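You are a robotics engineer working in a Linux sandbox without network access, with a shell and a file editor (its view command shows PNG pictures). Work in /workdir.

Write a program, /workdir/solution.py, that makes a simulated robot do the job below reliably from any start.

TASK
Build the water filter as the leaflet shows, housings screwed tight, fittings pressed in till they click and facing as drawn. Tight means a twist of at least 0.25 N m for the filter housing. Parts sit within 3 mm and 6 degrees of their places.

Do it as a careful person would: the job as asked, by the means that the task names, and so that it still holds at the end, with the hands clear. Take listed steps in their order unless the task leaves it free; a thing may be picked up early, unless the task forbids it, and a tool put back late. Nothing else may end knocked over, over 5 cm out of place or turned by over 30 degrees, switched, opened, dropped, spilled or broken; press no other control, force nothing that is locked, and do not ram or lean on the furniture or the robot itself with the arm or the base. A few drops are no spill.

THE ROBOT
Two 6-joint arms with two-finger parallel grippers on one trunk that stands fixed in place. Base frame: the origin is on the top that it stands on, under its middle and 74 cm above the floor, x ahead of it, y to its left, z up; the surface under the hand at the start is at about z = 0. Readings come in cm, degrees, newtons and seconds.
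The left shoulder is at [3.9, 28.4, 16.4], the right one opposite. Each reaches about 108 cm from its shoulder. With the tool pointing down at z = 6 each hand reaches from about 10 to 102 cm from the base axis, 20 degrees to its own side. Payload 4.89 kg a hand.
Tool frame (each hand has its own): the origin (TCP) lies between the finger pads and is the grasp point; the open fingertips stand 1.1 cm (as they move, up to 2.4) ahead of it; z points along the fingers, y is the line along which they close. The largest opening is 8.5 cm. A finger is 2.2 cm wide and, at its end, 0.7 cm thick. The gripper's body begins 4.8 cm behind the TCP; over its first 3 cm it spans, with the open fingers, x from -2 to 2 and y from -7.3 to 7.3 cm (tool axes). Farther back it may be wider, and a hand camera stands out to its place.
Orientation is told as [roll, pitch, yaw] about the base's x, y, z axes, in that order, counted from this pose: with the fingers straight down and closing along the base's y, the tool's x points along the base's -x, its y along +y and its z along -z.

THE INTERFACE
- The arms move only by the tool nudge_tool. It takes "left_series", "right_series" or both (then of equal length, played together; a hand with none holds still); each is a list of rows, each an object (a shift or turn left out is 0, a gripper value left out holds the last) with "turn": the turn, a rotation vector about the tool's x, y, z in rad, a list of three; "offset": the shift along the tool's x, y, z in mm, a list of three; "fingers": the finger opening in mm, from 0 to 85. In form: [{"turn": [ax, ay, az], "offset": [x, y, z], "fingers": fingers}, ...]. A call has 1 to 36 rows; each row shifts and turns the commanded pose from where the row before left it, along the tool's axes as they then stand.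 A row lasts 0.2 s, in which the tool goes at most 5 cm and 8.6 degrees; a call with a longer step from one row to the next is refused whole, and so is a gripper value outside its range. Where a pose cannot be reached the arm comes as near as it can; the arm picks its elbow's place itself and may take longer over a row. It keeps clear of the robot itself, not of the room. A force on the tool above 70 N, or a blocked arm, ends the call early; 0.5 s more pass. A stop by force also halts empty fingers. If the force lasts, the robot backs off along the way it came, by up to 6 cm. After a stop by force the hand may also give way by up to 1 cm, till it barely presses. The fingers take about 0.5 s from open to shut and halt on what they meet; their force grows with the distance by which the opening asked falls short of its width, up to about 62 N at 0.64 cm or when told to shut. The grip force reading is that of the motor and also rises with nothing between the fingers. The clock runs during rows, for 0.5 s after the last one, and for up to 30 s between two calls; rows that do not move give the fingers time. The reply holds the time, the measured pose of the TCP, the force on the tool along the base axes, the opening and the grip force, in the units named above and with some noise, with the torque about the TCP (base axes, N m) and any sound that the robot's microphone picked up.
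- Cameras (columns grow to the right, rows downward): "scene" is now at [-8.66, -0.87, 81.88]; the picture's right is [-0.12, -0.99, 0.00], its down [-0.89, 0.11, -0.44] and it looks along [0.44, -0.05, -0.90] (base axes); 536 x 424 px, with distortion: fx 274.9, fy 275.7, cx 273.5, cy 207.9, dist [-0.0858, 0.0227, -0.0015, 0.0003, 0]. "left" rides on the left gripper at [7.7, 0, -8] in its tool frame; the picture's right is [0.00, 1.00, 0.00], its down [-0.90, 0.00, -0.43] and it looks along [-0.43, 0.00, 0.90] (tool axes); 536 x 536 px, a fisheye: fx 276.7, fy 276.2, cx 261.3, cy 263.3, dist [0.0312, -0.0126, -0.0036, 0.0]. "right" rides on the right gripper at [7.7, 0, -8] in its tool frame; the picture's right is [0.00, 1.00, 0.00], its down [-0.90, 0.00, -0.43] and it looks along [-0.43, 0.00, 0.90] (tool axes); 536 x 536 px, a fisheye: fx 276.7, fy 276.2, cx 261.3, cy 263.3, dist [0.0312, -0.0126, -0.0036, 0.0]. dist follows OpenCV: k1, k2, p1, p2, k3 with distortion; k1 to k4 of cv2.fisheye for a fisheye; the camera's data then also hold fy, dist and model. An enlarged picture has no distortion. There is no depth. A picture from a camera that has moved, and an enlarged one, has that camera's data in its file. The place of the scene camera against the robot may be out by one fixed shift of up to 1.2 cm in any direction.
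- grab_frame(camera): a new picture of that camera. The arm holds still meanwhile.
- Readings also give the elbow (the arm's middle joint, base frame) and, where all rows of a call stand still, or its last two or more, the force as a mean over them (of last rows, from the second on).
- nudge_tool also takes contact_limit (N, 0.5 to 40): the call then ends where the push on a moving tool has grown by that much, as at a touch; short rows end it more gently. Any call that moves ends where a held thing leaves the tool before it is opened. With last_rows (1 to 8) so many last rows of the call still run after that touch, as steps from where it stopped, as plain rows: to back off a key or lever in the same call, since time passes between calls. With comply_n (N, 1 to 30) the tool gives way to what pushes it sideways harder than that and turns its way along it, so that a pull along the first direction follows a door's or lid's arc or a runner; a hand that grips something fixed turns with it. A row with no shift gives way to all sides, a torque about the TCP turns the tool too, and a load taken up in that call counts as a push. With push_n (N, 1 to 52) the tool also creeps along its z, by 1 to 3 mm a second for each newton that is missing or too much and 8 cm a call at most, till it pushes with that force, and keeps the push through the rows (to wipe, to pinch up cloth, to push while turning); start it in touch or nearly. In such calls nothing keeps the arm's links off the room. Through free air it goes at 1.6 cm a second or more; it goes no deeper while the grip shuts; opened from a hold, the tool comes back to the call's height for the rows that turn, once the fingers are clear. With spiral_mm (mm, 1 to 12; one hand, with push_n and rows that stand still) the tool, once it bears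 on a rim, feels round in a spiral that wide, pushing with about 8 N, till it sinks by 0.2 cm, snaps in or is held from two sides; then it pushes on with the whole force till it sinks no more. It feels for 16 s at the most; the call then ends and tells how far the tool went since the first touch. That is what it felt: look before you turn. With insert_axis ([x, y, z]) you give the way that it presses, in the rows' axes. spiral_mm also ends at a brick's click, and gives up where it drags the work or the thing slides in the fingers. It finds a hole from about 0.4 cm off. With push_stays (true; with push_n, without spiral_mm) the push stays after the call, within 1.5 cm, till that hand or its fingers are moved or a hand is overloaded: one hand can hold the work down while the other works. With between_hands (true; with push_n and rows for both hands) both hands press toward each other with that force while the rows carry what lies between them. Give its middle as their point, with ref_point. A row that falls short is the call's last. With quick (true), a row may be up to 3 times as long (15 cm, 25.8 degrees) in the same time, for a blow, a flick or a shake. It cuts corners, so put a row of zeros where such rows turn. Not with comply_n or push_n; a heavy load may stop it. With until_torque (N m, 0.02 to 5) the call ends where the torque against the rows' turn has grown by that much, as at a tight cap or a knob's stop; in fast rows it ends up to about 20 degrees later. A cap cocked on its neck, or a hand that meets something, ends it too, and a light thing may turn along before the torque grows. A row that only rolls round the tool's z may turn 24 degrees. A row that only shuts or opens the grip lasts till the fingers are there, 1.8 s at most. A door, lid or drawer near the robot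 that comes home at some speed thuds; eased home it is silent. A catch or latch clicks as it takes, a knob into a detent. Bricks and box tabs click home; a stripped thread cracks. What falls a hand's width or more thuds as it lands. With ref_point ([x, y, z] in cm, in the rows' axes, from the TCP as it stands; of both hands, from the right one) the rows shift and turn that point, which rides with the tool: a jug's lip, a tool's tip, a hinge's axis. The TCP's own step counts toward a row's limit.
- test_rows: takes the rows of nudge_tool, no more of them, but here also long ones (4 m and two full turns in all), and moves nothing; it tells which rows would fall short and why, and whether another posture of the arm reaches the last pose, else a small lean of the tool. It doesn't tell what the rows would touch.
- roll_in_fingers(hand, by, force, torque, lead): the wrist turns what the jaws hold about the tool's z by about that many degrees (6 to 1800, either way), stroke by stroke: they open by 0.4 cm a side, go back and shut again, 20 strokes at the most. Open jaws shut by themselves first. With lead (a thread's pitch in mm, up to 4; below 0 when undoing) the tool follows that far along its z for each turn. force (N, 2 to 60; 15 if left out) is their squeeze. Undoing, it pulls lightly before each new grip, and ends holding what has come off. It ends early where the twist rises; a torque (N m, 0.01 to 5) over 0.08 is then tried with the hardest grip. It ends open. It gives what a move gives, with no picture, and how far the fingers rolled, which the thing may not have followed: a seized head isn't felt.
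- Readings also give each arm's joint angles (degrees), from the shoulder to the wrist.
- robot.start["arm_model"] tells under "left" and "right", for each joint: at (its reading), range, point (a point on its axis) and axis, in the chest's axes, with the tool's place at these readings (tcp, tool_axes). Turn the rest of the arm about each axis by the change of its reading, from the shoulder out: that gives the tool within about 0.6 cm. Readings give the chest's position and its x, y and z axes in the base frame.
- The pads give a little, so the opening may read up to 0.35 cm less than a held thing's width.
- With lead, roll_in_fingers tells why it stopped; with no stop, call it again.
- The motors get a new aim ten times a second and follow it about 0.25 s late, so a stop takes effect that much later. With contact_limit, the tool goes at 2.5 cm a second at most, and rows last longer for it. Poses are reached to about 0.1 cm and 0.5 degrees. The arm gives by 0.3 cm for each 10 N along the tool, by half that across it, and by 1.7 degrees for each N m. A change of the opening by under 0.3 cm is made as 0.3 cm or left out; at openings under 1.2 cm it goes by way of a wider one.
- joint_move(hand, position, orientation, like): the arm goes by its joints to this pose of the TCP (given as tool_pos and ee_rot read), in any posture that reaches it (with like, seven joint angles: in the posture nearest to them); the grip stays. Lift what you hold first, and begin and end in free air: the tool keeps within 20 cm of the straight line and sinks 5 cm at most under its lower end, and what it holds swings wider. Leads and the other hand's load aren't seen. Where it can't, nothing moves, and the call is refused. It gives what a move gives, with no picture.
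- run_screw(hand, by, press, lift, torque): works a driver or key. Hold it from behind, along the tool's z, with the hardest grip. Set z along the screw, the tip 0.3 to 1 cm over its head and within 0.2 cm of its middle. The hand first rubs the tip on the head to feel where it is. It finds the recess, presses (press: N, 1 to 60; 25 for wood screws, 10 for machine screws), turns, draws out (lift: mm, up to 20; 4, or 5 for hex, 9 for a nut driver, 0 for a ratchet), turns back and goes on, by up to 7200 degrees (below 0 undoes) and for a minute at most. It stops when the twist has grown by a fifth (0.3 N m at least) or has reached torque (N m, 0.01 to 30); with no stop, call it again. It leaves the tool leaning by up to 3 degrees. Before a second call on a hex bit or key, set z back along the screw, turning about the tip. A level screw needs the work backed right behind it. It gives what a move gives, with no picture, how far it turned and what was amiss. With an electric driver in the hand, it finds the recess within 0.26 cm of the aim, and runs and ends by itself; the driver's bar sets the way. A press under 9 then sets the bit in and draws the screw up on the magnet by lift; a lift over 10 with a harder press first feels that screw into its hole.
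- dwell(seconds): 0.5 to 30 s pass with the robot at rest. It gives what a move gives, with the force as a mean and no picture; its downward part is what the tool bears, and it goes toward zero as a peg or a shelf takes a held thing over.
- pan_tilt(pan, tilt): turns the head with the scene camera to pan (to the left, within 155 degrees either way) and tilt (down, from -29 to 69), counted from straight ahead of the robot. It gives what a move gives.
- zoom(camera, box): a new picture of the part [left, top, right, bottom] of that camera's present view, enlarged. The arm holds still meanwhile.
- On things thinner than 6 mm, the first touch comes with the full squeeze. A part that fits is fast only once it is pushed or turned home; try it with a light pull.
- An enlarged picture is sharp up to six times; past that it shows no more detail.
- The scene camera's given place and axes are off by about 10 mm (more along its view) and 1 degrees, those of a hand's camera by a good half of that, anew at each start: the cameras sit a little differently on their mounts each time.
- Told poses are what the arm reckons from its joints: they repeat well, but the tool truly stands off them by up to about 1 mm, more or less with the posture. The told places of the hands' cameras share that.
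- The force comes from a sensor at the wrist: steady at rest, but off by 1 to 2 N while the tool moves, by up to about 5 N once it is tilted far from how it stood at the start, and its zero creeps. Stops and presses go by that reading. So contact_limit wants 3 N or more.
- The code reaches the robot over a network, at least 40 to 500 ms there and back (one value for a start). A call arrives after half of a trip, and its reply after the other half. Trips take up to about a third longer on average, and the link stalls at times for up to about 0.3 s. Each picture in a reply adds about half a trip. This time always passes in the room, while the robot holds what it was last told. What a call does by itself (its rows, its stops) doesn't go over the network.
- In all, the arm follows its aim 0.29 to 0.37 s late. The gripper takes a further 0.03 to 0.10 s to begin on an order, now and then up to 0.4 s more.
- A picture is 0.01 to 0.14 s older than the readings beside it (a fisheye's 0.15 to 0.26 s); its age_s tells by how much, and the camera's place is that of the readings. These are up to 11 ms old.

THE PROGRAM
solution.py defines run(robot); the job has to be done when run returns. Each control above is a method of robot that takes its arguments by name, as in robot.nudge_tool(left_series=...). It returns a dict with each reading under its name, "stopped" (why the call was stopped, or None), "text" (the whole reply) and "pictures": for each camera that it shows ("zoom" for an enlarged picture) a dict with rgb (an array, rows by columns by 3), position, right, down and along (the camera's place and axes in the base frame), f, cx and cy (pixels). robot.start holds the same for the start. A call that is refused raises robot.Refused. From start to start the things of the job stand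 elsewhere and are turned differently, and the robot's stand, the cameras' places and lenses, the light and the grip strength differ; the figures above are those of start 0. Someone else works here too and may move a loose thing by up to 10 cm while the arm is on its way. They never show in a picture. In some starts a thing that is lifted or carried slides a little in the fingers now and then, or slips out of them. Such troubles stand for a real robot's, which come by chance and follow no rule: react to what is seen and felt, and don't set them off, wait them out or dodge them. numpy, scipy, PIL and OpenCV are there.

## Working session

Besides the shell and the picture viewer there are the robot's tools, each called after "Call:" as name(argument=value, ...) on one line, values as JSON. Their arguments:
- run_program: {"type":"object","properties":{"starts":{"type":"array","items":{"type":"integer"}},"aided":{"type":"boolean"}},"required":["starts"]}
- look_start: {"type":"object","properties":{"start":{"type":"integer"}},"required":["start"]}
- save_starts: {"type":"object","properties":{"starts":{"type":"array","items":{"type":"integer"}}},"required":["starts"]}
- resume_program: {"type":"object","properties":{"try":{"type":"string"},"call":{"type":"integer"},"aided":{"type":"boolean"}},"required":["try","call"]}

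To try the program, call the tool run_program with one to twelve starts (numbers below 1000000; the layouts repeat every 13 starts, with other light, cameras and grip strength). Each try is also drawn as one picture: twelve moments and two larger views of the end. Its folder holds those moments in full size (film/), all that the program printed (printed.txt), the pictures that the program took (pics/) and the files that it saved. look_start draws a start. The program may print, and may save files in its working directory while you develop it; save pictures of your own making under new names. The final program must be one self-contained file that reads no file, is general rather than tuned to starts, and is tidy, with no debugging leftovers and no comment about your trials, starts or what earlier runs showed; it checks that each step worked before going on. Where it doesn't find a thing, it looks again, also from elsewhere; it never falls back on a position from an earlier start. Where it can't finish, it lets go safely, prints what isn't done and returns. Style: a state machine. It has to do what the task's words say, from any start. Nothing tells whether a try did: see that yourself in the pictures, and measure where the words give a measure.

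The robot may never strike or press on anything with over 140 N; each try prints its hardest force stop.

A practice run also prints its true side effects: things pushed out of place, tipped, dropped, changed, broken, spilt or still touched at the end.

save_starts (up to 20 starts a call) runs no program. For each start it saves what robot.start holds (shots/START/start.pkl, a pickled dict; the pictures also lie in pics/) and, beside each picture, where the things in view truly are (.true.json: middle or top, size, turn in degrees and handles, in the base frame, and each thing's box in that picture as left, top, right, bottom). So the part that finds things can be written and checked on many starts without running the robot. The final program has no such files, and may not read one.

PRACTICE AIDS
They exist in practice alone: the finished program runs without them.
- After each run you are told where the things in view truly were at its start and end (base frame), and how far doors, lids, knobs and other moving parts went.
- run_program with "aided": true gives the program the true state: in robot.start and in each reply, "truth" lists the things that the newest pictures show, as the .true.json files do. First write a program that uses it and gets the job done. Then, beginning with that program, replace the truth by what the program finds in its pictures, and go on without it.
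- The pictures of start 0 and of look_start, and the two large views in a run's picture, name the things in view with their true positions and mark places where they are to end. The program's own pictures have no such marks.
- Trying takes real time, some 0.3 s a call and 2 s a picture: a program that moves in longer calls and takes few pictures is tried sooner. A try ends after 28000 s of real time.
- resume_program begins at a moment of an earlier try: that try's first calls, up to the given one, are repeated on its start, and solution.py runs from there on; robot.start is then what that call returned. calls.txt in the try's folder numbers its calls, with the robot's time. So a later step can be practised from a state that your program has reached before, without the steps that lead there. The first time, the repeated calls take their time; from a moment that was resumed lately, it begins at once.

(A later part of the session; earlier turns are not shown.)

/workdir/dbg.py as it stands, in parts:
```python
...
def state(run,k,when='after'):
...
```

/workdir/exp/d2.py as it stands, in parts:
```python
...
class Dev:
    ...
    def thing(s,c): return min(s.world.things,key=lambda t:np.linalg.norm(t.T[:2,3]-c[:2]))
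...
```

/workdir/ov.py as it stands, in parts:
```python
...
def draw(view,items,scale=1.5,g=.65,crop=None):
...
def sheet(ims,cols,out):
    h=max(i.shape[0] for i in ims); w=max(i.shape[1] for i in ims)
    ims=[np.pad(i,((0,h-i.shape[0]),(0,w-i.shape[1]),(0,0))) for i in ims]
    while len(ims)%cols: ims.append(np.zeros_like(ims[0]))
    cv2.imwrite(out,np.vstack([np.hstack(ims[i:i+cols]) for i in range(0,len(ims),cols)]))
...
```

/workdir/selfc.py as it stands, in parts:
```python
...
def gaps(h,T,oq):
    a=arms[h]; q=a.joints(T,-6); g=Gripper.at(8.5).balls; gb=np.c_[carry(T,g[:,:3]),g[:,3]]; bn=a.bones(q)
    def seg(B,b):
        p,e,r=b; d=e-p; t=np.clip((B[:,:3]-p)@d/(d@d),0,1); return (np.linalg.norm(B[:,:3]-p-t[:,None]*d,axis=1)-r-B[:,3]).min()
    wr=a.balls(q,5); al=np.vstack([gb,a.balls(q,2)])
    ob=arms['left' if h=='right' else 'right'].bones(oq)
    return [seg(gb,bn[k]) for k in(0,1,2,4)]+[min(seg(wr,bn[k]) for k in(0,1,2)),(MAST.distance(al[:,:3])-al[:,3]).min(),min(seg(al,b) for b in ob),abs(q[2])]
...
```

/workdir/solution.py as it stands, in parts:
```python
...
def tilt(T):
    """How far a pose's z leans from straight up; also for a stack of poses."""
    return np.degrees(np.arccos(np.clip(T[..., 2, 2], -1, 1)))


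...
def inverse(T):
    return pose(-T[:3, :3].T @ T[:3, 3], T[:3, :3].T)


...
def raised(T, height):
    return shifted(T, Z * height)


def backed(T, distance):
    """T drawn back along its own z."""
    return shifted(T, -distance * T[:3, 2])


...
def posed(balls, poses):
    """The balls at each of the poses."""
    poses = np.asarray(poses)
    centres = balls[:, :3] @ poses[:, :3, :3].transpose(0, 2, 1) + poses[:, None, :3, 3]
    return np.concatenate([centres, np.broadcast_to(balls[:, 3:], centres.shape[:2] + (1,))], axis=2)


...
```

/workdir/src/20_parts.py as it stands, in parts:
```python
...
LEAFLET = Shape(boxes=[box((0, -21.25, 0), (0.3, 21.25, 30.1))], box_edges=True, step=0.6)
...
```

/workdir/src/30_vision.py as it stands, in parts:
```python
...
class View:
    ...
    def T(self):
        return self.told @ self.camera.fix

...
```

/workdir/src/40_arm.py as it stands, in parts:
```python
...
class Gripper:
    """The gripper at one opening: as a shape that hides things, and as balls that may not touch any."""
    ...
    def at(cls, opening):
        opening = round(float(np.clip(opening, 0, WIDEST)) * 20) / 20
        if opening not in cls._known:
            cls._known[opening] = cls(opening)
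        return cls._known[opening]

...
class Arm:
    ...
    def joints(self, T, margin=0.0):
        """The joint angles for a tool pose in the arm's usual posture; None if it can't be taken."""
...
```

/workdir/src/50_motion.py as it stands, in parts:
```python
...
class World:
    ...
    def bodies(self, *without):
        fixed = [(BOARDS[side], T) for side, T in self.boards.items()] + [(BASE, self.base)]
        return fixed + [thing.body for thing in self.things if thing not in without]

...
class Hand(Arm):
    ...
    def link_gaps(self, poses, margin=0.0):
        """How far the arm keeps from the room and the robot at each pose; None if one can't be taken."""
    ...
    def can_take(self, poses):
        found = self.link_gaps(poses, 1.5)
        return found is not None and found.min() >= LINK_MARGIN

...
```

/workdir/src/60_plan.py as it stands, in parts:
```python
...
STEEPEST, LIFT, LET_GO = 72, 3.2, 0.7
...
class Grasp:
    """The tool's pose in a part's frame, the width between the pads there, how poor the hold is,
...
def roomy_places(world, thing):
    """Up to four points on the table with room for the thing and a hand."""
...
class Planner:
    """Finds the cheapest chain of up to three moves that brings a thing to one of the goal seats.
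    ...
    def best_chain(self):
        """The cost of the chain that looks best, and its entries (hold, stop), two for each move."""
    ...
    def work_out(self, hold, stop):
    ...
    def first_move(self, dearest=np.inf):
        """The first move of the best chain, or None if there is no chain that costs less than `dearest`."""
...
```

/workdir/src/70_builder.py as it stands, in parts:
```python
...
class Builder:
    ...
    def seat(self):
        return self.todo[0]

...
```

```bash
cd /workdir; cat exp/dev.py; cat dbg.py; cat sm.sh; cat show.sh; cat ed.py
```

```text
# ================================================================= development wrapper (not in the final file)
import pickle, time, traceback, os, functools
np.set_printoptions(suppress=True, precision=2, linewidth=200)
_LOG = open('log.txt', 'w'); _CALLS = open('detail.txt', 'w'); _S = dict(n=0, pics=[], truth=None, t=0.0, k=0)
def log(*a, detail=False):
    line = ' '.join(str(x) for x in a)
    for f in ([_CALLS] if detail else [_CALLS, _LOG]): f.write(line + '\n'); f.flush()
def showT(T): return '%s t%.1f y%.0f' % (T[:3, 3].round(2), tilt(T), np.degrees(np.arctan2(T[1, 0], T[0, 0])))
WORDS = {'gasket': 'gasket', 'white cartridge': 'white filter', 'black cartridge': 'black', 'green cartridge': 'green', 'plug': 'plug', 'housing': 'housing', 'gauge': 'gauge', 'elbow': 'elbow', 'knob': 'knob', 'collar': 'collar', 'spout': 'spout'}
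def versus(kind, T):
    c = carry(T, kind.shape.centre)
    tt = [t for t in _S['truth'] or [] if WORDS[kind.name] in t['name'] and (kind.name == 'collar' or 'collar' not in t['name'])]
    if not tt: return ''
    t = min(tt, key=lambda t: np.linalg.norm(c - t['centre']))
    return '| true %s t%s y%s err %s' % (t['centre'], t.get('tilt'), t.get('yaw'), (c - t['centre']).round(2))
def base_versus(T):
    tt = [t for t in _S['truth'] or [] if 'base' in t['name']]
    return '| true %s y%s' % (tt[0]['centre'][:2], tt[0]['yaw']) if tt else ''

_call = Link.call
def _logged(self, tool, **k):
    _S['n'] += 1
    r = _call(self, tool, **k)
    if r.get('truth'): _S['truth'] = r['truth']
    _S['t'] = r.get('time_s', _S['t'])
    side = 'left' if 'left_series' in k or k.get('camera') == 'left' else 'right'
    if tool == 'nudge_tool':
        rows = k[side + '_series']
        log('   #%d %s %s n%d %s f%s -> %s %s w%.2f g%.0f F%s M%s %s %s' % (_S['n'], tool[:5], side[0], len(rows), {a: b for a, b in k.items() if 'series' not in a and a != 'insert_axis'} or '', rows[-1].get('fingers', ''),
            r[side + '_tool_pos'], r[side + '_ee_rot'], r[side + '_grip_width'], r[side + '_grip_force'], r[side + '_force'], r[side + '_wrist_torque'], r['stopped'] or '', r.get('heard') or ''), detail=True)
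        if r.get('heard'): log('      heard', r['heard'], '#%d' % _S['n'])
    elif tool == 'zoom':
        os.makedirs('my', exist_ok=True); cv2.imwrite('my/%04d.jpg' % _S['n'], r['pictures']['zoom']['rgb'][..., ::-1], [cv2.IMWRITE_JPEG_QUALITY, 97, cv2.IMWRITE_JPEG_SAMPLING_FACTOR, cv2.IMWRITE_JPEG_SAMPLING_FACTOR_444])
        _S['pics'].append(dict(n=_S['n'], cam=k['camera'], pic={a: b for a, b in r['pictures']['zoom'].items() if a != 'rgb'}, readings={a: b for a, b in self.readings.items() if a not in ('pictures', 'text')}))
        log('   #%d zoom %s %s' % (_S['n'], k['camera'], k['box']), detail=True)
    elif tool == 'test_rows' and 'fall short' in r['text']: log('   #%d test_rows: %s' % (_S['n'], r['text'][:300]))
    return r
Link.call = _logged

def snapshot(b):
    w = b.world
    return dict(base=w.base, leaflet=w.leaflet, boards=dict(w.boards), todo=len(b.todo), n=_S['n'], hand=b.hand.side, attempts=b.attempts,
                things=[(t.kind.name, t.T, t.score, [s.name for s in assembly()].index(t.seat.name) if t.seat else None, t.turned) for t in w.things],
                thing=w.things.index(b.thing) if b.thing in w.things else None, cams={h.side: (h.camera.fix, h.camera.white) for h in b.hands})

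def probe(cls, name, report):
    f = getattr(cls, name) if cls else globals()[name]
    @functools.wraps(f)
    def g(*a, **k):
        t0 = time.process_time(); r = f(*a, **k)
        text = report(r, *a, **k)
        if text: log('     ', name, text, '(%.1fs)' % (time.process_time() - t0) if time.process_time() - t0 > 2 else '')
        return r
    setattr(cls, name, g) if cls else globals().__setitem__(name, g)

probe(None, 'calibrate', lambda r, cam, *a: '%s q%.2f base %s %s fix %s %s' % (cam.name, r[1], showT(r[0]), base_versus(r[0]), cam.fix[:3, 3].round(2), turn_vector(cam.fix[:3, :3]).round(2)))
probe(None, 'detect', lambda r, wanted, *a: '%s any=%s' % ([k.name for k in wanted] if len(wanted) < 5 else 'all', a[2:3]) + ''.join('\n          %s %.2f %s %s' % (t.kind.name, t.score, showT(t.T), versus(t.kind, t.T)) for t in r))
probe(Builder, 'review', lambda r, b, v: r and 'GONE ' + str([(t.kind.name, t.centre.round(1)) for t in r]))
probe(Builder, 'follow_base', lambda r, b, v: '%s %.2f %s %s' % (r, agreement(BASE, b.world.base, v, [t.body for t in b.world.things], reach=.08)[0], showT(b.world.base), base_versus(b.world.base)))
probe(Builder, 'measure_grip', lambda r, b, v: '%.2f d%s r%s w%.2f at %s %s' % (b.thing.kind.likeness(b.thing.T, [v], ()), (b.hand.grip @ b.move.grasp.G)[:3, 3].round(2) * 0 + (b.hand.grip - inverse(b.move.grasp.G))[:3, 3].round(2), turn_vector((b.hand.grip @ b.move.grasp.G)[:3, :3]).round(1), b.hand.width, showT(b.thing.T), versus(b.thing.kind, b.thing.T)))
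probe(Planner, 'first_move', lambda r, p, *a: '%s n%d ' % (p.thing.kind.name, len(p.worked)) + ('%.2f %s w%.2f gcost%.2f lean%.0f open%.1f -> %s lean%.0f' % (r.cost, r.hand.side, r.grasp.width, r.grasp.cost, 180 - tilt(r.source @ r.grasp.G), r.opening, r.seat.name, 180 - tilt(r.target @ r.grasp.G)) if r else 'None'))
probe(Builder, 'base_is_gone', lambda r, b: 'GONE' if r else '')
probe(Builder, 'fit_base', lambda r, b, v: '%.2f d%s' % (r[0], ((r[1] - b.world.base) @ b.seat.T)[:2, 3].round(2)))
probe(Builder, 'release', lambda r, b: 'at %s %s' % (showT(b.thing.T), 'height %.2f' % (b.thing.T - b.move.seat.frame(b.world) @ b.move.target)[2, 3]))
probe(Builder, 'swivel', lambda r, b: 'turned %.1f' % b.thing.turned)
probe(Builder, 'press', lambda r, b: 'pressed %s' % b.thing.pressed)
probe(Hand, 'way_out', lambda r, h, *a: 'n%d' % len(r))
probe(Builder, 'tighten', lambda r, b: '%s turned %.0f' % (r, b.thing.turned))
probe(Builder, 'wrench', lambda r, b: '%s %s' % (r[0].side, r[1:]))
probe(None, 'refit', lambda r, shape, T, views, slack, others=(): traceback.extract_stack(limit=3)[0].name in ('align', 'press') and 'moved %s score %.2f vis %.2f' % (((r[1] - T) @ (_S['b'].seat.T if shape is BASE else np.eye(4)))[:3, 3].round(2), r[0], agreement(shape, r[1], views, others)[1]))
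_fit = fit
def fit(shape, T, views, reaches, slack, others=(), tint=None, axes=None):
    r = _fit(shape, T, views, reaches, slack, others, tint, axes)
    caller = traceback.extract_stack(limit=2)[0].name
    if caller in ('pick', 'align', 'press', 'screw'):
        kind = [k for k in KINDS.values() if k.shape is shape]
        log('      fit in', caller, 'moved', (carry(r, shape.centre) - carry(T, shape.centre)).round(2), turn_vector(r[:3, :3] @ T[:3, :3].T).round(1), 'agree %.2f vis %.2f' % agreement(shape, r, views, others, tint),
            '%.2f %s' % (_S['b'].thing.kind.likeness(r, views, others), versus(_S['b'].thing.kind, r)) if caller in ('pick', 'screw') else '')
    return r

def run(robot):
    t0 = time.time(); state = 'overview'
    if robot.start['time_s'] > 0:
        folder, k = open('/workdir/resume.txt').read().split()
        first, now = pickle.load(open(folder + '/start.pkl', 'rb')), robot.start
        snap = pickle.load(open(folder + '/states.pkl', 'rb'))[int(k)]; state, snap = snap['next'], snap['after']
        pickle.dump(first, open('start.pkl', 'wb'))
        import types
        b = Builder(types.SimpleNamespace(start=first)); b.link.robot = robot; w = b.world; _S['n'] = snap['n']
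        b.link.readings = robot.dwell(seconds=0.5); _S['n'] += 1
        w.base, w.leaflet, w.boards = snap['base'], snap['leaflet'], snap['boards']; w.set_room(); seats = b.todo; b.todo = seats[len(seats) - snap['todo']:]
        for name, T, score, seat, turned in snap['things']:
            t = Thing(KINDS[name], T, score); t.seat = None if seat is None else seats[seat]; t.turned = turned; w.things.append(t)
        b.thing = None if snap['thing'] is None else w.things[snap['thing']]
        for h in b.hands:
            h.camera.fix, h.camera.white = snap['cams'][h.side]; h.aim = h.T
            if h.side == snap['hand']: b.hand = h
    else:
        pickle.dump(dict(robot.start), open('start.pkl', 'wb')); b = Builder(robot); _S['truth'] = robot.start.get('truth')
    _S['b'] = b; states = []; state = getattr(b, state); limits = dict(STOP_AT=None, MAX_TROUBLE=99, MAX_TIME=5400)
    limits.update(globals().get('DEV', {})); troubles = 0; b.link.clicked = limits.get('CLICKED', False)
    try:
        while state:
            name, before, c0 = state.__name__, snapshot(b), time.process_time(); _S['pics'] = []
            log('[%d] %s #%d t%.0f real%.0f %s' % (len(states), name, _S['n'], _S['t'], time.time() - t0, b.seat.name if b.todo else ''))
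            try:
                state = state()
            except Trouble as trouble:
                log('  !!! TROUBLE', trouble); troubles += 1
                state = b.recover
            finally:
                states.append(dict(name=name, before=before, after=snapshot(b), pics=_S['pics'], next=state and state.__name__))
                pickle.dump(states, open('states.pkl', 'wb'))
            if name == 'inspect' and b.thing and states[-1]['pics']: log('      seen %.2f %s off %s %s' % (b.thing.score, showT(b.thing.T), str((b.thing.T - b.world.base @ b.seat.T)[:3, 3].round(2)) + ' yawerr %.1f' % b.yaw_error(b.thing.T), versus(b.thing.kind, b.thing.T)))
            if name == 'overview': log('      base', showT(b.world.base), base_versus(b.world.base)) if b.world.base is not None else 0
            if (b.todo and name == 'accept' and b.seat.name == limits['STOP_AT']) or troubles > limits['MAX_TROUBLE'] or time.time() - t0 > limits['MAX_TIME']:
                log('STOP'); break
    except Exception:
        log(traceback.format_exc()); print(traceback.format_exc()[-600:])
    log('END todo', len(b.todo), 'troubles', troubles, 't%.0f real%.0f' % (_S['t'], time.time() - t0))
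    print('END todo', len(b.todo), 'troubles', troubles, 'real %.0f' % (time.time() - t0))
# offline: rebuild views and world of a state of a run
from ov import *
import types
def load(run):
    if not os.path.isdir(run): run=sorted(glob.glob('runs/*%s'%run))[-1]
    st=pickle.load(open(run+'/start.pkl','rb')); S=pickle.load(open(run+'/states.pkl','rb')); return run,st,S
OPT=dict(tool=bool(os.environ.get('TOOL')))
def recal(run):
    f=run+'/recal.pkl'
    if not os.path.exists(f):
        S=load(run)[2]; k=[i for i,s in enumerate(S) if s['name']=='survey'][-1]; b,V=state(run,k); R={}
        for h,vs in zip(b.hands,(V[:4],V[7:11])):
            vs[3].robot_pieces=[]; base,q=calibrate(h.camera,b.world.base,vs[:3],vs[3],pad_marks(vs[3].w),vs[3].tool); R[h.side]=h.camera.fix; R['q'+h.side]=q; R['base'+h.side]=base
        pickle.dump(R,open(f,'wb'))
    return pickle.load(open(f,'rb'))
def state(run,k,when='after'):
    run,st,S=load(run); b=Builder(types.SimpleNamespace(start=st,Refused=KeyError)); w=b.world; snap=S[k][when]; seats=b.todo; b.todo=seats[len(seats)-snap['todo']:]
    w.base,w.leaflet,w.boards=snap['base'],snap['leaflet'],snap['boards']
    if w.boards: w.set_room()
    for name,T,score,seat,turned in snap['things']:
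        t=Thing(KINDS[name],T,score); t.seat=None if seat is None else seats[seat]; t.turned=turned; w.things.append(t)
    b.thing=None if snap['thing'] is None else w.things[snap['thing']]
    H={h.side:h for h in b.hands}; b.hand=H[snap['hand']]; V=[]
    for h in b.hands: h.camera.fix,h.camera.white=S[k]['after']['cams'][h.side]
    if OPT['tool'] and k>1 and int(run.split('/')[-1][:3])<=33:
        for h in b.hands: h.camera.fix=recal(run)[h.side]
    for p in S[k]['pics']:
        b.link.readings=p['readings']; f=run+'/my/%04d.jpg'%p['n']
        cam=H[p['cam']].camera if p['cam'] in H else Camera('scene',st['pictures']['scene'])
        v=View(cam,dict(p['pic'],rgb=cv2.imread(f)[...,::-1].copy()),H[p['cam']].T@H[p['cam']].mount if p['cam'] in H and (int(run.split('/')[-1][:3])>33 or OPT['tool']) else told_pose(p['pic']),b.hands[0].pieces()+b.hands[1].pieces()); v.n=p['n']; v.truth=p['readings'].get('truth')
        if p['cam'] in H: v.tool=H[p['cam']].T; v.w=H[p['cam']].width
        V.append(v)
    for h in b.hands: h.aim=h.T
    return b,V
if __name__=='__main__':
    ims=[]
    for a in sys.argv[2:]:
        b,V=state(sys.argv[1],int(a))
        for v in V:
            im=draw(v,[] if os.environ.get('RAW') else [t.body+((0,0,255) if t is b.thing else (0,255,255),) for t in b.world.things]+[(BASE,b.world.base,(0,255,0))],float(os.environ.get('S',.9)))
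            cv2.putText(im,'[%s] #%d'%(a,v.n),(3,16),0,.5,(255,255,0),1); ims.append(im)
    sheet(ims,min(len(ims),int(os.environ.get('C',3))),'v/a.png')
#!/bin/bash
# compact summary of a run folder: state sequence per seat, troubles
for d in "$@"; do echo "== $d"; python3 - $d <<'P'
import sys,re
seat=None; line=''; A={'choose':'c','locate':'l','pick':'P','bring':'b','align':'a','insert':'I','hook':'H','inspect':'i','press':'R','screw':'S','accept':'.','recover':'!','seek':'s','survey':'V','overview':'O','finish':'F','sight':'','push':'u','release':'r'}
out=[]
for l in open(sys.argv[1]+'/log.txt'):
    m=re.match(r'\[(\d+)\] (\w+) #(\d+) t(\d+) real(\d+) ?(.*)',l)
    if m:
        if m[6]!=seat: seat=m[6]; out.append(' %s[%s]:'%(''.join(w[:3] for w in seat.split()[:1])+(seat.split()[-2][0] if 'dot' in seat else ''),m[1]))
        out.append(A.get(m[2],'<'+m[2]+'>')); k=m[1]
    elif 'TROUBLE' in l: out.append('{%s %s}'%(k,l.split('TROUBLE')[1].strip()[:70]))
    elif 'GONE' in l: out.append('{%s GONE}'%k)
    elif 'heard' in l and 'snap' not in l: out.append('{%s}'%l.strip())
    elif l.startswith('END') or 'Error' in l: out.append(' '+l.strip())
print(''.join(out))
P
done
show () 
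{ 
    echo "=== $1 $2..$3";
    awk -v a="$2" -v b="$3" '/^\[/{k=substr($1,2,length($1)-2)+0} k>=a&&k<=b' runs/${R:-031}_start$1/${4:-log}.txt | grep -v "way_out\|fit_base\|test_rows" | sed -E 's/\(the readings.*//; s/stopped in row/STOP/; s/the force on the tool changed by.*/contact/' | cut -c1-${5:-200}
}
def sub(p,*pairs):
    import glob
    p=glob.glob('/workdir/src/%s*'%p)[0] if p[:2].isdigit() else p; s=open(p).read()
    for a,b in zip(pairs[::2],pairs[1::2]):
        assert a in s,(p,a); s=s.replace(a,b)
    open(p,'w').write(s)
def between(p,a,b,new):
    import glob
    p=glob.glob('/workdir/src/%s*'%p)[0] if p[:2].isdigit() else p; s=open(p).read()
    i=s.index(a); j=s.index(b,i) if b else len(s); open(p,'w').write(s[:i]+new+s[j:])
```

```bash
cd /workdir; export R=033; source show.sh; show 86 166 186 log 210
```

```text
=== 86 166..186
[166] sight #795 t1341 real2158 elbow
      follow_base True 0.84 [31.3   5.13 -0.  ] t0.0 y19 | true [31.3, 5.2] y19.0 
[167] choose #801 t1349 real2165 elbow
[168] locate #801 t1349 real2165 elbow
      detect ['elbow'] any=(False,)
          elbow 0.85 [ 33.29 -17.34   1.93] t88.7 y116 | true [31.0, -17.3, 1.9] t90 y-64.0 err [-0.05 -0.04 -0.01] (2.5s)
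[169] pick #810 t1360 real2177 elbow
      first_move elbow n362 5.83 right w4.08 gcost0.20 lean5 open5.7 -> table lean0 (2.3s)
      fit in pick moved [-0.02  0.04  0.  ] [-0.  -0.1 -0.5] agree 0.84 vis 0.94 0.84 | true [31.0, -17.3, 1.9] t90 y-64.0 err [-0.06  0.01 -0.01]
      measure_grip 0.72 d[ 0.12 -0.03 -0.03] r[-0.2 -0.6  0.5] w4.12 at [ 33.27 -17.39   5.16] t89.5 y116 | true [31.0, -17.3, 5.1] t90 y-64.0 err [-0.07 -0.07 -0.01] 
[170] bring #821 t1388 real2203 elbow
      first_move elbow n98 5.34 right w4.08 gcost0.00 lean5 open4.1 -> table lean1 
      measure_grip 0.72 d[ 0.14 -0.04  0.01] r[-0.1 -0.6  0.4] w4.12 at [48.29 -3.75  2.55] t90.1 y120 | true [46.0, -3.8, 2.6] t90 y-60.0 err [-0.05 -0.12 -0.06] 
[171] align #825 t1401 real2219 elbow
[172] insert #827 t1404 real2222 elbow
[173] release #828 t1406 real2224 elbow
      release at [48.39 -3.86  1.  ] t90.1 y120 height 0.00 
[174] choose #830 t1409 real2227 elbow
[175] locate #830 t1409 real2227 elbow
      detect ['elbow'] any=(False,)
          elbow 0.79 [48.34 -3.63  0.97] t90.1 y122 | true [46.0, -3.8, 0.9] t90 y-59.0 err [ 0.01 -0.05 -0.03] 
[176] pick #839 t1418 real2237 elbow
      first_move elbow n243 5.76 right w4.08 gcost0.20 lean5 open5.7 -> table lean0 
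      fit in pick moved [-0.02  0.    0.  ] [-0.  -0.  -0.7] agree 0.82 vis 1.00 0.82 | true [46.0, -3.8, 0.9] t90 y-59.0 err [-0.01 -0.05 -0.03]
      measure_grip 0.61 d[ 0.01 -0.04 -0.02] r[0.1 0.3 0.5] w4.12 at [48.28 -3.74  4.2 ] t89.8 y121 | true [46.0, -3.9, 4.2] t90 y-59.0 err [-0.05 -0.02 -0.09] 
[177] bring #848 t1435 real2252 elbow
      first_move elbow n98 5.35 right w4.08 gcost0.00 lean5 open4.1 -> table lean0 
      measure_grip 0.69 d[ 0.02 -0.05 -0.01] r[0.  0.3 0.5] w4.12 at [48.38 -3.78  2.54] t90.1 y120 | true [46.1, -3.9, 2.6] t90 y-60.0 err [-0.06 -0.05 -0.07] 
[178] align #851 t1439 real2258 elbow
[179] insert #852 t1441 real2260 elbow
[180] release #853 t1443 real2262 elbow
      release at [48.41 -3.75  1.01] t90.1 y120 height 0.01 
[181] choose #855 t1446 real2264 elbow
[182] locate #855 t1446 real2264 elbow
      detect ['elbow'] any=(False,)
          elbow 0.80 [48.31 -3.45  0.92] t88.6 y122 | true [46.0, -3.6, 0.9] t90 y-59.0 err [-0.03 -0.06 -0.01] (2.3s)
[183] pick #864 t1455 real2276 elbow
      first_move elbow n483 5.64 right w4.08 gcost0.20 lean5 open5.7 -> table lean0 (3.4s)
      fit in pick moved [-0.06  0.    0.  ] [-0.  -0.  -0.4] agree 0.81 vis 1.00 0.81 | true [46.0, -3.6, 0.9] t90 y-59.0 err [-0.08 -0.06 -0.01]
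      measure_grip 0.67 d[-0.01 -0.02 -0.06] r[ 0.1 -1.   0.5] w4.12 at [48.29 -3.5   4.14] t89.5 y121 | true [46.1, -3.6, 4.1] t90 y-59.0 err [-0.14 -0.1  -0.03] 
[184] bring #875 t1476 real2296 elbow
      first_move elbow n98 5.35 right w4.08 gcost0.00 lean5 open4.1 -> table lean1 
      measure_grip 0.72 d[ 0.01 -0.04 -0.06] r[ 0.  -1.   0.5] w4.12 at [48.32 -3.88  2.55] t89.9 y120 | true [46.1, -3.9, 2.6] t90 y-60.0 err [-0.12 -0.12 -0.04] 
[185] align #878 t1479 real2302 elbow
[186] insert #879 t1482 real2305 elbow
```

```bash
cd /workdir; cat > t48.py <<'E'
from dbg import *
b,V=state('033_start86',170,'after')
b2,V=state('033_start86',175,'after')
w=b2.world; th=b2.thing
def show_chain(P):
    cost,chain=P.best_chain()
    for h,s in chain:
        hand,g=P.holds[h]; seat,st=P.stops[s]; idx=P.worked[h,s][0]; T=st[idx]@g.G
        print('   ',hand.side,'w%.2f gc%.2f'%(g.width,g.cost),'hold',h,seat.name if seat else 'src',T[:3,3].round(2),'lean %.0f'%(180-tilt(T)),'cost %.2f'%P.table[h,s],'spare',P.worked[h,s][1], 'mingap %.2f'%gaps(posed(Gripper.at(g.width+P.worked[h,s][1]).balls,[T]),[]).min())
    return chain
P=Planner(b2.hands,th,[b2.seat]); m=P.first_move(11); print(m.cost); ch=show_chain(P)
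print(th.T.round(2)); print(P.stops[ch[1][1]][1][0].round(2))
h=ch[2][0]; P.work_out(h,0); print(P.table[h,0],P.worked[h,0])
hand,g=P.holds[h]; T=th.T@g.G; G=Gripper.at(g.width+0.7); f=gaps(posed(G.balls,[T]),w.bodies(th)+w.room)[0]; print(f[G.on_pad].min(),f[~G.on_pad].min(),180-tilt(T),hand.can_take([T]))
E
python3 t48.py
```

```text
5.762028394982667
    right w4.08 gc0.20 hold 1792 src [45.12 -4.18  2.86] lean 5 cost 0.17 spare 1.6 mingap 0.58
    right w4.08 gc0.20 hold 1792 table [34.81 -6.46  3.  ] lean 0 cost 0.13 spare 1.6 mingap 1.04
    right w4.08 gc0.31 hold 1755 table [35.54 -6.89  2.63] lean 45 cost 0.98 spare 1.6 mingap 0.46
    right w4.08 gc0.31 hold 1755 holder [ 27.22 -18.     5.27] lean 45 cost 0.67 spare 1.6 mingap 3.11
    right w2.00 gc0.17 hold 1267 holder [ 28.35 -19.57   6.32] lean 0 cost 0.04 spare 1.6 mingap 4.00
    right w2.00 gc0.17 hold 1267 elbow [18.52 -1.71  8.33] lean 0 cost 0.10 spare 0.7 mingap 4.00
[[-0.52  0.05 -0.85 48.34]
 [ 0.85 -0.08 -0.52 -3.63]
 [-0.09 -1.   -0.    0.97]
 [ 0.    0.    0.    1.  ]]
[[-0.5   0.    0.87 32.7 ]
 [-0.87  0.   -0.5  -4.05]
 [-0.   -1.    0.    1.  ]
 [ 0.    0.    0.    1.  ]]
inf (None, None)
-0.0803300709610495 0.5972958373171586 45.32463692241791 False
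```

```bash
cd /workdir; cat >> t48.py <<'E'
print('---- in hand')
hand=b2.hands[1]; hold=P.holds[ch[0][0]]; 
P2=Planner(b2.hands,th,[b2.seat],in_hand=hold); m=P2.first_move(12); print(m.cost); ch2=show_chain(P2); print(P2.stops[ch2[1][1]][1][0].round(2))
h=ch2[2][0]; hand,g=P2.holds[h]
for S in (P2.stops[ch2[1][1]][1][0], th.T):
    T=S@g.G; G=Gripper.at(g.width+0.7); f=gaps(posed(G.balls,[T]),w.bodies(th)+w.room)[0]; print(f[G.on_pad].min(),f[~G.on_pad].min(),180-tilt(T),hand.link_gaps([T,backed(T,g.approach),raised(T,LIFT)],1.5), hand.joints(T))
E
python3 t48.py | sed -n '/in hand/,$p'
```

```text
---- in hand
5.59564081714855
    right w4.08 gc0.20 hold 0 src [45.12 -4.18  2.86] lean 5 cost 0.00 spare 0 mingap 0.37
    right w4.08 gc0.20 hold 0 table [34.81 -6.46  3.  ] lean 0 cost 0.13 spare 1.6 mingap 1.04
    right w4.08 gc0.31 hold 1756 table [35.54 -6.89  2.63] lean 45 cost 0.98 spare 1.6 mingap 0.46
    right w4.08 gc0.31 hold 1756 holder [ 27.22 -18.     5.27] lean 45 cost 0.67 spare 1.6 mingap 3.11
    right w2.00 gc0.17 hold 1268 holder [ 28.35 -19.57   6.32] lean 0 cost 0.04 spare 1.6 mingap 4.00
    right w2.00 gc0.17 hold 1268 elbow [18.52 -1.71  8.33] lean 0 cost 0.10 spare 0.7 mingap 4.00
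[[-0.5   0.    0.87 32.7 ]
 [-0.87  0.   -0.5  -4.05]
 [-0.   -1.    0.    1.  ]
 [ 0.    0.    0.    1.  ]]
0.33612974306748056 1.0785918633133555 45.0 [4. 4. 4.] [ 15.852  22.972 117.164 105.296  59.499  36.092]
-0.0803300709610495 0.5972958373171586 45.32463692241791 None None
```

```bash
cd /workdir; cat >> t48.py <<'E'
print('---- forced')
b3,V=state('033_start86',176,'after'); th3=b3.thing; hand=b3.hands[1]
print(roomy_places(b3.world,th3))
grip=inverse(hand.T)@th3.T; g0=P.holds[ch[0][0]][1]
P3=Planner(b3.hands,th3,[b3.seat],in_hand=(hand,Grasp(inverse(grip),g0.width,0,g0.approach))); m=P3.first_move(12); print(m.cost); ch3=show_chain(P3); S0=P3.stops[ch3[1][1]][1][0]; print(S0.round(2))
h=ch3[2][0]; hand,g=P3.holds[h]
for S in (S0, th.T):
    T=S@g.G; G=Gripper.at(g.width+0.7); f=gaps(posed(G.balls,[T]),w.bodies(th)+w.room)[0]; print(f[G.on_pad].min(),f[~G.on_pad].min(),180-tilt(T),hand.link_gaps([T,backed(T,g.approach),raised(T,LIFT)],1.5), hand.joints(T))
E
python3 t48.py | sed -n '/forced/,$p'
```

```text
---- forced
[array([46., -4.,  0.]), array([22., 16.,  0.]), array([34., -6.,  0.]), array([34., 18.,  0.])]
5.346227321730418
    right w4.08 gc0.00 hold 0 src [45.05 -4.23  6.07] lean 5 cost 0.00 spare 0 mingap 3.58
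    right w4.08 gc0.00 hold 0 table [45.18 -4.46  2.96] lean 0 cost 0.00 spare 1.6 mingap 0.99
    right w4.08 gc0.31 hold 1753 table [44.46 -4.89  2.63] lean 45 cost 0.97 spare 1.6 mingap 0.46
    right w4.08 gc0.31 hold 1753 holder [ 27.22 -18.     5.27] lean 45 cost 0.69 spare 1.6 mingap 3.11
    right w2.00 gc0.07 hold 1270 holder [ 28.35 -19.57   5.92] lean 0 cost 0.02 spare 1.6 mingap 3.62
    right w2.00 gc0.07 hold 1270 elbow [18.52 -1.71  7.93] lean 0 cost 0.28 spare 0.7 mingap 4.00
[[-0.5  -0.   -0.87 48.34]
 [ 0.87 -0.   -0.5  -3.85]
 [-0.   -1.    0.    1.  ]
 [ 0.    0.    0.    1.  ]]
0.33612974306748056 1.0785918633133555 45.0 [2.19  4.    2.272] [ 29.158  33.926 140.573 219.503  89.422  -0.58 ]
-0.0803300709610495 0.5972958373171586 45.32463692241791 [1.75  3.721 1.774] [ 31.425  34.588 139.652 219.45   93.746  -3.892]
```

```bash
cd /workdir; ./sm.sh runs/033_start8[357]; export R=033; source show.sh; show 87 2 24 log 200 | head -80
```

```text
== runs/033_start83
 gasw[0]:OVsclPbaHriRi. gasb[14]:clPbaHriRi. gasg[26]:clPbaHriRi. whiw[38]:clPbaIri. blab[48]:clPbaIri. greg[58]:clPbaIri. pluw[68]:clPbaIuri. plub[79]:clPbaIuri. plug[90]:clPbaIuri. houw[101]:clPbaIriS. houb[112]:clPbaIriS. houg[123]:clPbaIriS. gau[134]:clPbaIrclPbaIurilssclP{156 there is no way to take the part}!clP{160 there is no way to take the part}!clP{164 there is no way to take the part}!clP{168 there is no way to take the part}!clP{172 there is no way to take the part}!clP{176 there is no way to take the part}!clP{180 there is no way to take the part}!F END todo 5 troubles 7 t1578 real2436
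== runs/033_start85
 gasw[0]:OVsclPbaHriRi. gasb[14]:clPbaHriRi. gasg[26]:clPb{heard thud #178}{30 the move ended early: stopped in row 9 (left hand): the held thing lef}!s{32 GONE}sclP{36 the fingers did not shut on the part as planned}!clP{40 the fingers did not shut on the part as planned}!clP{44 the fingers did not shut on the part as planned}!clPbaHriRi. whiw[57]:clPbaIri. blab[67]:clPbaIri. greg[77]:clPbaIri. pluw[87]:clPbaIuri. plub[98]:clssclPbaIuri. plug[113]:clPbaIrclPbaIuri. houw[131]:clPbaIriS. houb[142]:clPbaIriS. houg[153]:clPbaIriS. gau[164]:clPbaIrclPbaIrclPbaIuri. elb[189]:clPb{heard thud #934}{193 the move ended early: stopped in row 11 (right hand): the held thing l}!ssssssclPbaIrclPbaIrclPbaIuri. kno[225]:clPbaIuri. col[236]:clPbaIriRi. spo[248]:clPbaIuri. [259]:F END todo 0 troubles 5 t2186 real3290
== runs/033_start87
 gasw[0]:OVsssclPbaHriRi. gasb[16]:clPb{20 the move ended early: stopped in row 4 (left hand): the held thing lef}!ilssclPbaHriRi. gasg[37]:clP{40 there is no way to take the part}!clP{44 there is no way to take the part}!clP{48 there is no way to take the part}!clP{52 there is no way to take the part}!clP{56 there is no way to take the part}!clP{60 there is no way to take the part}!clP{64 there is no way to take the part}!clP{68 there is no way to take the part} END todo 15 troubles 9 t561 real1150
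=== 87 2..24
[2] seek #51 t77 real484 gasket at the white dot
      detect ['elbow'] any=(False,) (4.4s)
      detect ['elbow'] any=(True,) (70.0s)
[3] seek #62 t123 real603 gasket at the white dot
      detect ['elbow'] any=(False,)
          elbow 0.60 [ 31.32 -22.89   1.6 ] t88.0 y-63 | true [33.8, -23.0, 1.4] t90 y111.0 err [-0.14  0.16  0.36] (5.7s)
      detect [] any=(True,) 
[4] seek #73 t165 real644 gasket at the white dot
[5] choose #73 t165 real644 gasket at the white dot
      first_move gasket n3 1.63 left w0.72 gcost0.00 lean1 open2.3 -> gasket at the white dot lean0 
      first_move gasket n2 None 
      first_move gasket n2 None 
[6] locate #73 t165 real644 gasket at the white dot
      detect ['gasket'] any=(False,)
          gasket 0.85 [29.27 28.57  1.8 ] t0.0 y-0 | true [29.2, 28.5, 2.1] t0 y-90.0 err [ 0.07  0.07 -0.05] 
[7] pick #81 t181 real659 gasket at the white dot
      first_move gasket n5 1.89 left w0.72 gcost0.00 lean0 open2.3 -> gasket at the white dot lean0 
      fit in pick moved [-0.05  0.02  0.  ] [-0. -0. -0.] agree 0.82 vis 0.77 0.82 | true [29.2, 28.5, 2.1] t0 y-90.0 err [ 0.02  0.09 -0.05]
      measure_grip 0.85 d[-0.07  0.01 -0.07] r[ 0.4 -2.   0.1] w0.63 at [29.25 28.58  5.02] t1.8 y-0 | true [29.2, 28.5, 5.2] t0 y-90.0 err [0.05 0.08 0.07] 
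[8] bring #92 t197 real676 gasket at the white dot
      first_move gasket n2 1.41 left w0.72 gcost0.00 lean4 open0.7 -> gasket at the white dot lean2 
      measure_grip 0.86 d[-0.02  0.02 -0.03] r[ 0.3 -0.6  0.1] w0.63 at [19.38  2.69  6.58] t1.3 y6 | true [19.4, 2.6, 6.8] t2 y-83.0 err [-0.02  0.09  0.03] 
[9] align #97 t208 real695 gasket at the white dot
      measure_grip 0.84 d[-0.04  0.01 -0.05] r[ 0.3 -0.5  0.1] w0.63 at [19.47  2.69  5.49] t0.2 y6 | true [19.4, 2.6, 5.7] t0 y-84.0 err [0.07 0.09 0.04] 
      refit moved [ 0.17 -0.05 -0.06] score 0.85 vis 0.55 
[10] hook #102 t214 real703 gasket at the white dot
[11] release #105 t219 real710 gasket at the white dot
      release at [19.7   2.74  4.88] t5.1 y6 height 1.68 
[12] inspect #107 t222 real713 gasket at the white dot
      follow_base True 0.89 [26.25 -2.62  0.  ] t0.0 y-39 | true [26.2, -2.7] y-38.0 
      seen 0.88 [19.69  2.78  4.74] t5.2 y-39 off [0.07 0.09 1.54] yawerr 0.0 | true [19.7, 2.7, 5.0] t6 y-84.0 err [-0.01  0.06 -0.01]
[13] press #111 t225 real717 gasket at the white dot
      refit moved [ 0.03 -0.03 -0.01] score 0.85 vis 0.54 
      press pressed True 
[14] inspect #119 t237 real730 gasket at the white dot
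      follow_base True 0.86 [26.23 -2.63  0.  ] t0.0 y-39 | true [26.2, -2.7] y-38.0 
      seen 0.88 [19.65  2.6   3.4 ] t0.7 y-39 off [ 0.07 -0.08  0.2 ] yawerr 0.0 | true [19.6, 2.5, 3.5] t0 y-84.0 err [0.05 0.1  0.15]
[15] accept #123 t241 real735 gasket at the white dot
[16] sight #123 t241 real735 gasket at the black dot
      follow_base True 0.89 [26.24 -2.65  0.  ] t0.0 y-39 | true [26.2, -2.7] y-38.0 
[17] choose #129 t246 real741 gasket at the black dot
      first_move gasket n5 1.75 left w0.72 gcost0.00 lean1 open2.3 -> gasket at the black dot lean0 
      first_move gasket n4 None 
[18] locate #129 t246 real741 gasket at the black dot
      detect ['gasket'] any=(False,)
          gasket 0.81 [29.19 20.75  1.8 ] t0.0 y-0 | true [29.2, 20.7, 2.1] t0 y-90.0 err [-0.01  0.05 -0.05] 
[19] pick #135 t252 real750 gasket at the black dot
      first_move gasket n5 1.93 left w0.72 gcost0.00 lean0 open2.3 -> gasket at the black dot lean0 
      fit in pick moved [0.04 0.04 0.  ] [ 0. -0. -0.] agree 0.83 vis 0.76 0.83 | true [29.2, 20.7, 2.1] t0 y-90.0 err [ 0.04  0.08 -0.05]
      measure_grip 0.83 d[-0.01  0.05 -0.18] r[-0.2 -1.   0. ] w0.66 at [29.26 20.82  5.11] t0.9 y180 | true [29.2, 20.8, 5.2] t0 y-92.0 err [0.05 0.02 0.16] 
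[20] bring #145 t267 real769 gasket at the black dot
      first_move gasket n2 1.74 left w0.72 gcost0.00 lean0 open0.7 -> gasket at the black dot lean1 
  !!! TROUBLE the move ended early: STOP 4 (left hand): the held thing left the tool; the commanded pose is now the measured one
[21] recover #148 t274 real777 gasket at the black dot
[22] inspect #151 t279 real781 gasket at the black dot
      follow_base True 0.87 [26.26 -2.62  0.  ] t0.0 y-39 | true [26.2, -2.7] y-38.0 
      seen 0.12 [26.26 -2.62  3.2 ] t0.0 y-39 off [ 0. -0. -0.] yawerr 0.0 | true [19.6, 2.5, 3.5] t0 y-84.0 err [ 6.66 -5.12 -0.05]
[23] locate #155 t281 real785 gasket at the black dot
      detect ['gasket'] any=(False,) 
      detect ['gasket'] any=(True,) 
[24] seek #163 t292 real796 gasket at the black dot
      detect ['gasket'] any=(False,) 
      detect ['gasket'] any=(True,)
          gasket 0.76 [9.33 5.32 1.9 ] t41.0 y180 | true [9.3, 5.2, 2.0] t42 y121.0 err [-0.13  0.16  0.08] 
```

```bash
cd /workdir; RAW=1 S=0.8 python3 dbg.py 033_start87 39
```

```text
(no output)
```

View /workdir/v/a.png

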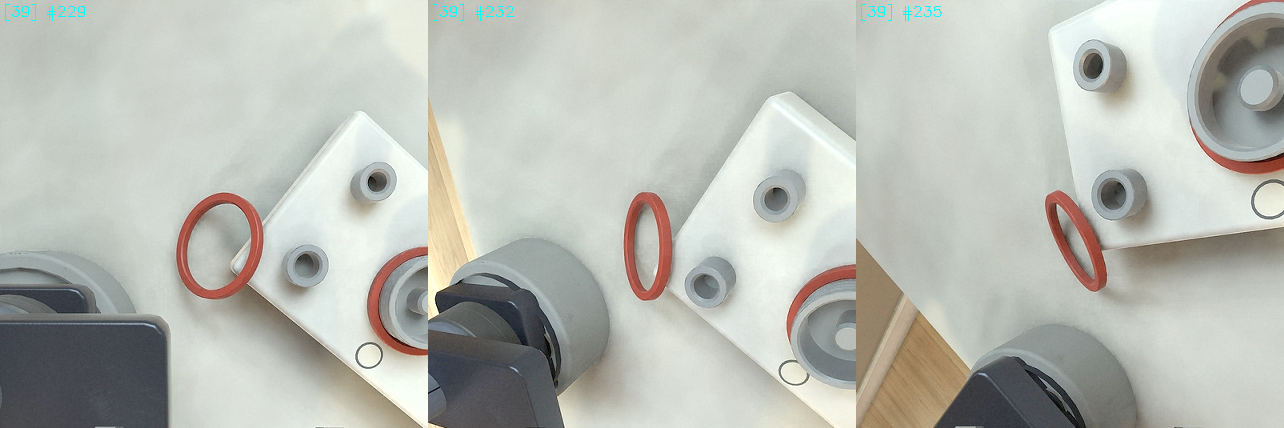

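```bash
cd /workdir; export R=033; source show.sh; show 85 31 49 log 220 | grep -v "^\[.*choose"; show 85 36 36 detail 200
```

```text
=== 85 31..49
[31] recover #178 t274 real719 gasket at the green dot
[32] seek #181 t279 real723 gasket at the green dot
      review GONE [('plug', array([38.6, 30.2,  2.2]))] 
      detect ['gasket', 'plug'] any=(False,)
          gasket 0.83 [37.31 33.61  1.67] t11.5 y0 | true [37.5, 33.6, 1.8] t12 y-138.0 err [-0.17 -0.03  0.12]
          plug 0.50 [35.42 14.66  0.48] t21.1 y-166 | true [35.6, 14.1, 1.2] t122 y159.0 err [0.14 0.82 0.36] (4.6s)
      detect [] any=(True,) 
[33] seek #190 t288 real739 gasket at the green dot
[35] locate #190 t288 real739 gasket at the green dot
      detect ['gasket'] any=(False,)
          gasket 0.80 [37.36 33.57  1.7 ] t12.1 y0 | true [37.5, 33.6, 1.8] t12 y-138.0 err [-0.13 -0.08  0.15] 
[36] pick #196 t301 real753 gasket at the green dot
      first_move gasket n2 1.30 left w0.72 gcost0.00 lean12 open2.3 -> gasket at the green dot lean0 
      fit in pick moved [ 0.07  0.04 -0.  ] [-0. -0.  0.] agree 0.80 vis 0.84 0.80 | true [37.5, 33.6, 1.8] t12 y-138.0 err [-0.05 -0.04  0.15]
  !!! TROUBLE the fingers did not shut on the part as planned
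[37] recover #204 t315 real767 gasket at the green dot
[39] locate #207 t320 real773 gasket at the green dot
      detect ['gasket'] any=(False,)
          gasket 0.79 [37.19 33.56  1.69] t12.3 y0 | true [37.3, 33.6, 1.8] t12 y-138.0 err [-0.1  -0.09  0.13] 
[40] pick #213 t326 real781 gasket at the green dot
      first_move gasket n2 1.34 left w0.72 gcost0.00 lean12 open2.3 -> gasket at the green dot lean0 
      fit in pick moved [ 0.02  0.   -0.  ] [-0. -0. -0.] agree 0.84 vis 0.84 0.84 | true [37.3, 33.6, 1.8] t12 y-138.0 err [-0.08 -0.09  0.13]
  !!! TROUBLE the fingers did not shut on the part as planned
[41] recover #220 t343 real796 gasket at the green dot
[43] locate #223 t347 real802 gasket at the green dot
      detect ['gasket'] any=(False,)
          gasket 0.81 [37.24 33.55  1.68] t11.6 y0 | true [37.3, 33.6, 1.8] t12 y-139.0 err [-0.05 -0.1   0.12] 
[44] pick #229 t357 real813 gasket at the green dot
      first_move gasket n3 1.46 left w0.72 gcost0.00 lean12 open2.3 -> gasket at the green dot lean0 
      fit in pick moved [-0.03 -0.02  0.  ] [ 0.  -0.  -0.1] agree 0.85 vis 0.84 0.85 | true [37.3, 33.6, 1.8] t12 y-139.0 err [-0.07 -0.12  0.12]
  !!! TROUBLE the fingers did not shut on the part as planned
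[45] recover #236 t368 real823 gasket at the green dot
[47] locate #239 t373 real831 gasket at the green dot
      detect ['gasket'] any=(False,)
          gasket 0.81 [37.14 33.53  1.64] t11.3 y-0 | true [37.2, 33.6, 1.8] t12 y-142.0 err [-0.07 -0.12  0.08] 
[48] pick #245 t382 real841 gasket at the green dot
      first_move gasket n3 1.44 left w0.72 gcost0.00 lean11 open2.3 -> gasket at the green dot lean0 
      fit in pick moved [0.01 0.02 0.  ] [0.  0.  0.1] agree 0.81 vis 0.84 0.81 | true [37.2, 33.6, 1.8] t12 y-142.0 err [-0.06 -0.1   0.08]
      measure_grip 0.84 d[-0.07  0.05 -0.09] r[ 0.2 -0.1 -0.2] w0.66 at [37.2  33.45  4.85] t11.4 y73 | true [37.2, 33.5, 5.0] t12 y-145.0 err [ 0.  -0.1  0.1] 
[49] bring #254 t397 real857 gasket at the green dot
      first_move gasket n2 1.44 left w0.72 gcost0.00 lean11 open0.7 -> gasket at the green dot lean0 
      measure_grip 0.85 d[-0.06  0.04 -0.03] r[ 0.3  0.9 -0.2] w0.66 at [17.26 -0.36  6.57] t0.7 y77 | true [17.3, -0.4, 6.8] t0 y-142.0 err [-0.04  0.04  0.02] 
=== 85 36..36
[36] pick #196 t301 real753 gasket at the green dot
      first_move gasket n2 1.30 left w0.72 gcost0.00 lean12 open2.3 -> gasket at the green dot lean0 
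   #197 nudge l n1  f23.200000000000003 -> [37.18, 22.32, 14.12] [-35.1, 16.6, -147.2] w2.26 g0 F[-0.4, 0.2, -0.8] M[0.1, 0.04, 0.0]  
   #199 nudge l n8  f -> [38.8, 28.48, 11.9] [-10.9, 20.7, -105.8] w2.26 g0 F[-1.0, 0.8, 0.0] M[-0.09, -0.1, -0.02]  
   #200 nudge l n9 {'contact_limit': 12} f -> [39.89, 33.08, 7.15] [-0.4, 12.1, -74.4] w2.26 g0 F[-0.9, -0.4, 0.0] M[0.06, -0.09, 0.01]  
   #201 zoom left [136, 193, 316, 373]
      fit in pick moved [ 0.07  0.04 -0.  ] [-0. -0.  0.] agree 0.80 vis 0.84 0.80 | true [37.5, 33.6, 1.8] t12 y-138.0 err [-0.05 -0.04  0.15]
   #202 nudge l n2  f -> [39.98, 33.07, 7.17] [-0.4, 12.1, -74.4] w2.26 g0 F[-0.5, 0.0, -0.4] M[0.0, -0.04, 0.02]  
   #203 nudge l n6 {'contact_limit': 6} f -> [39.83, 33.69, 4.25] [-0.4, 12.1, -74.4] w2.26 g0 F[-0.8, 0.5, 0.3] M[-0.07, -0.1, 0.02]  
   #204 nudge l n1  f0.0 -> [39.83, 33.69, 4.25] [-0.4, 12.1, -74.4] w0.00 g52 F[-1.2, 0.1, -0.1] M[-0.01, -0.15, 0.0]  
  !!! TROUBLE the fingers did not shut on the part as planned
```

```bash
cd /workdir; cat > t49.py <<'E'
from dbg import *
b,V=state('033_start83',155); w=b.world
print(w.leaflet.round(2), b.thing.T.round(2))
ims=[draw(v,[b.thing.body+((0,0,255),),(LEAFLET,w.leaflet,(0,255,0))],0.9) for v in V]
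b,V=state('033_start83',152)
ims+=[draw(v,[(LEAFLET,w.leaflet,(0,255,0))],0.9) for v in V]
sheet(ims,3,'v/a.png')
E
python3 t49.py
```

```text
[[ 0.86 -0.12  0.5  55.29]
 [ 0.1   0.99  0.06  3.37]
 [-0.5  -0.    0.87  0.01]
 [ 0.    0.    0.    1.  ]] [[-0.99  0.06  0.09 53.  ]
 [-0.11 -0.36 -0.93  8.03]
 [-0.03 -0.93  0.37  0.29]
 [ 0.    0.    0.    1.  ]]
```

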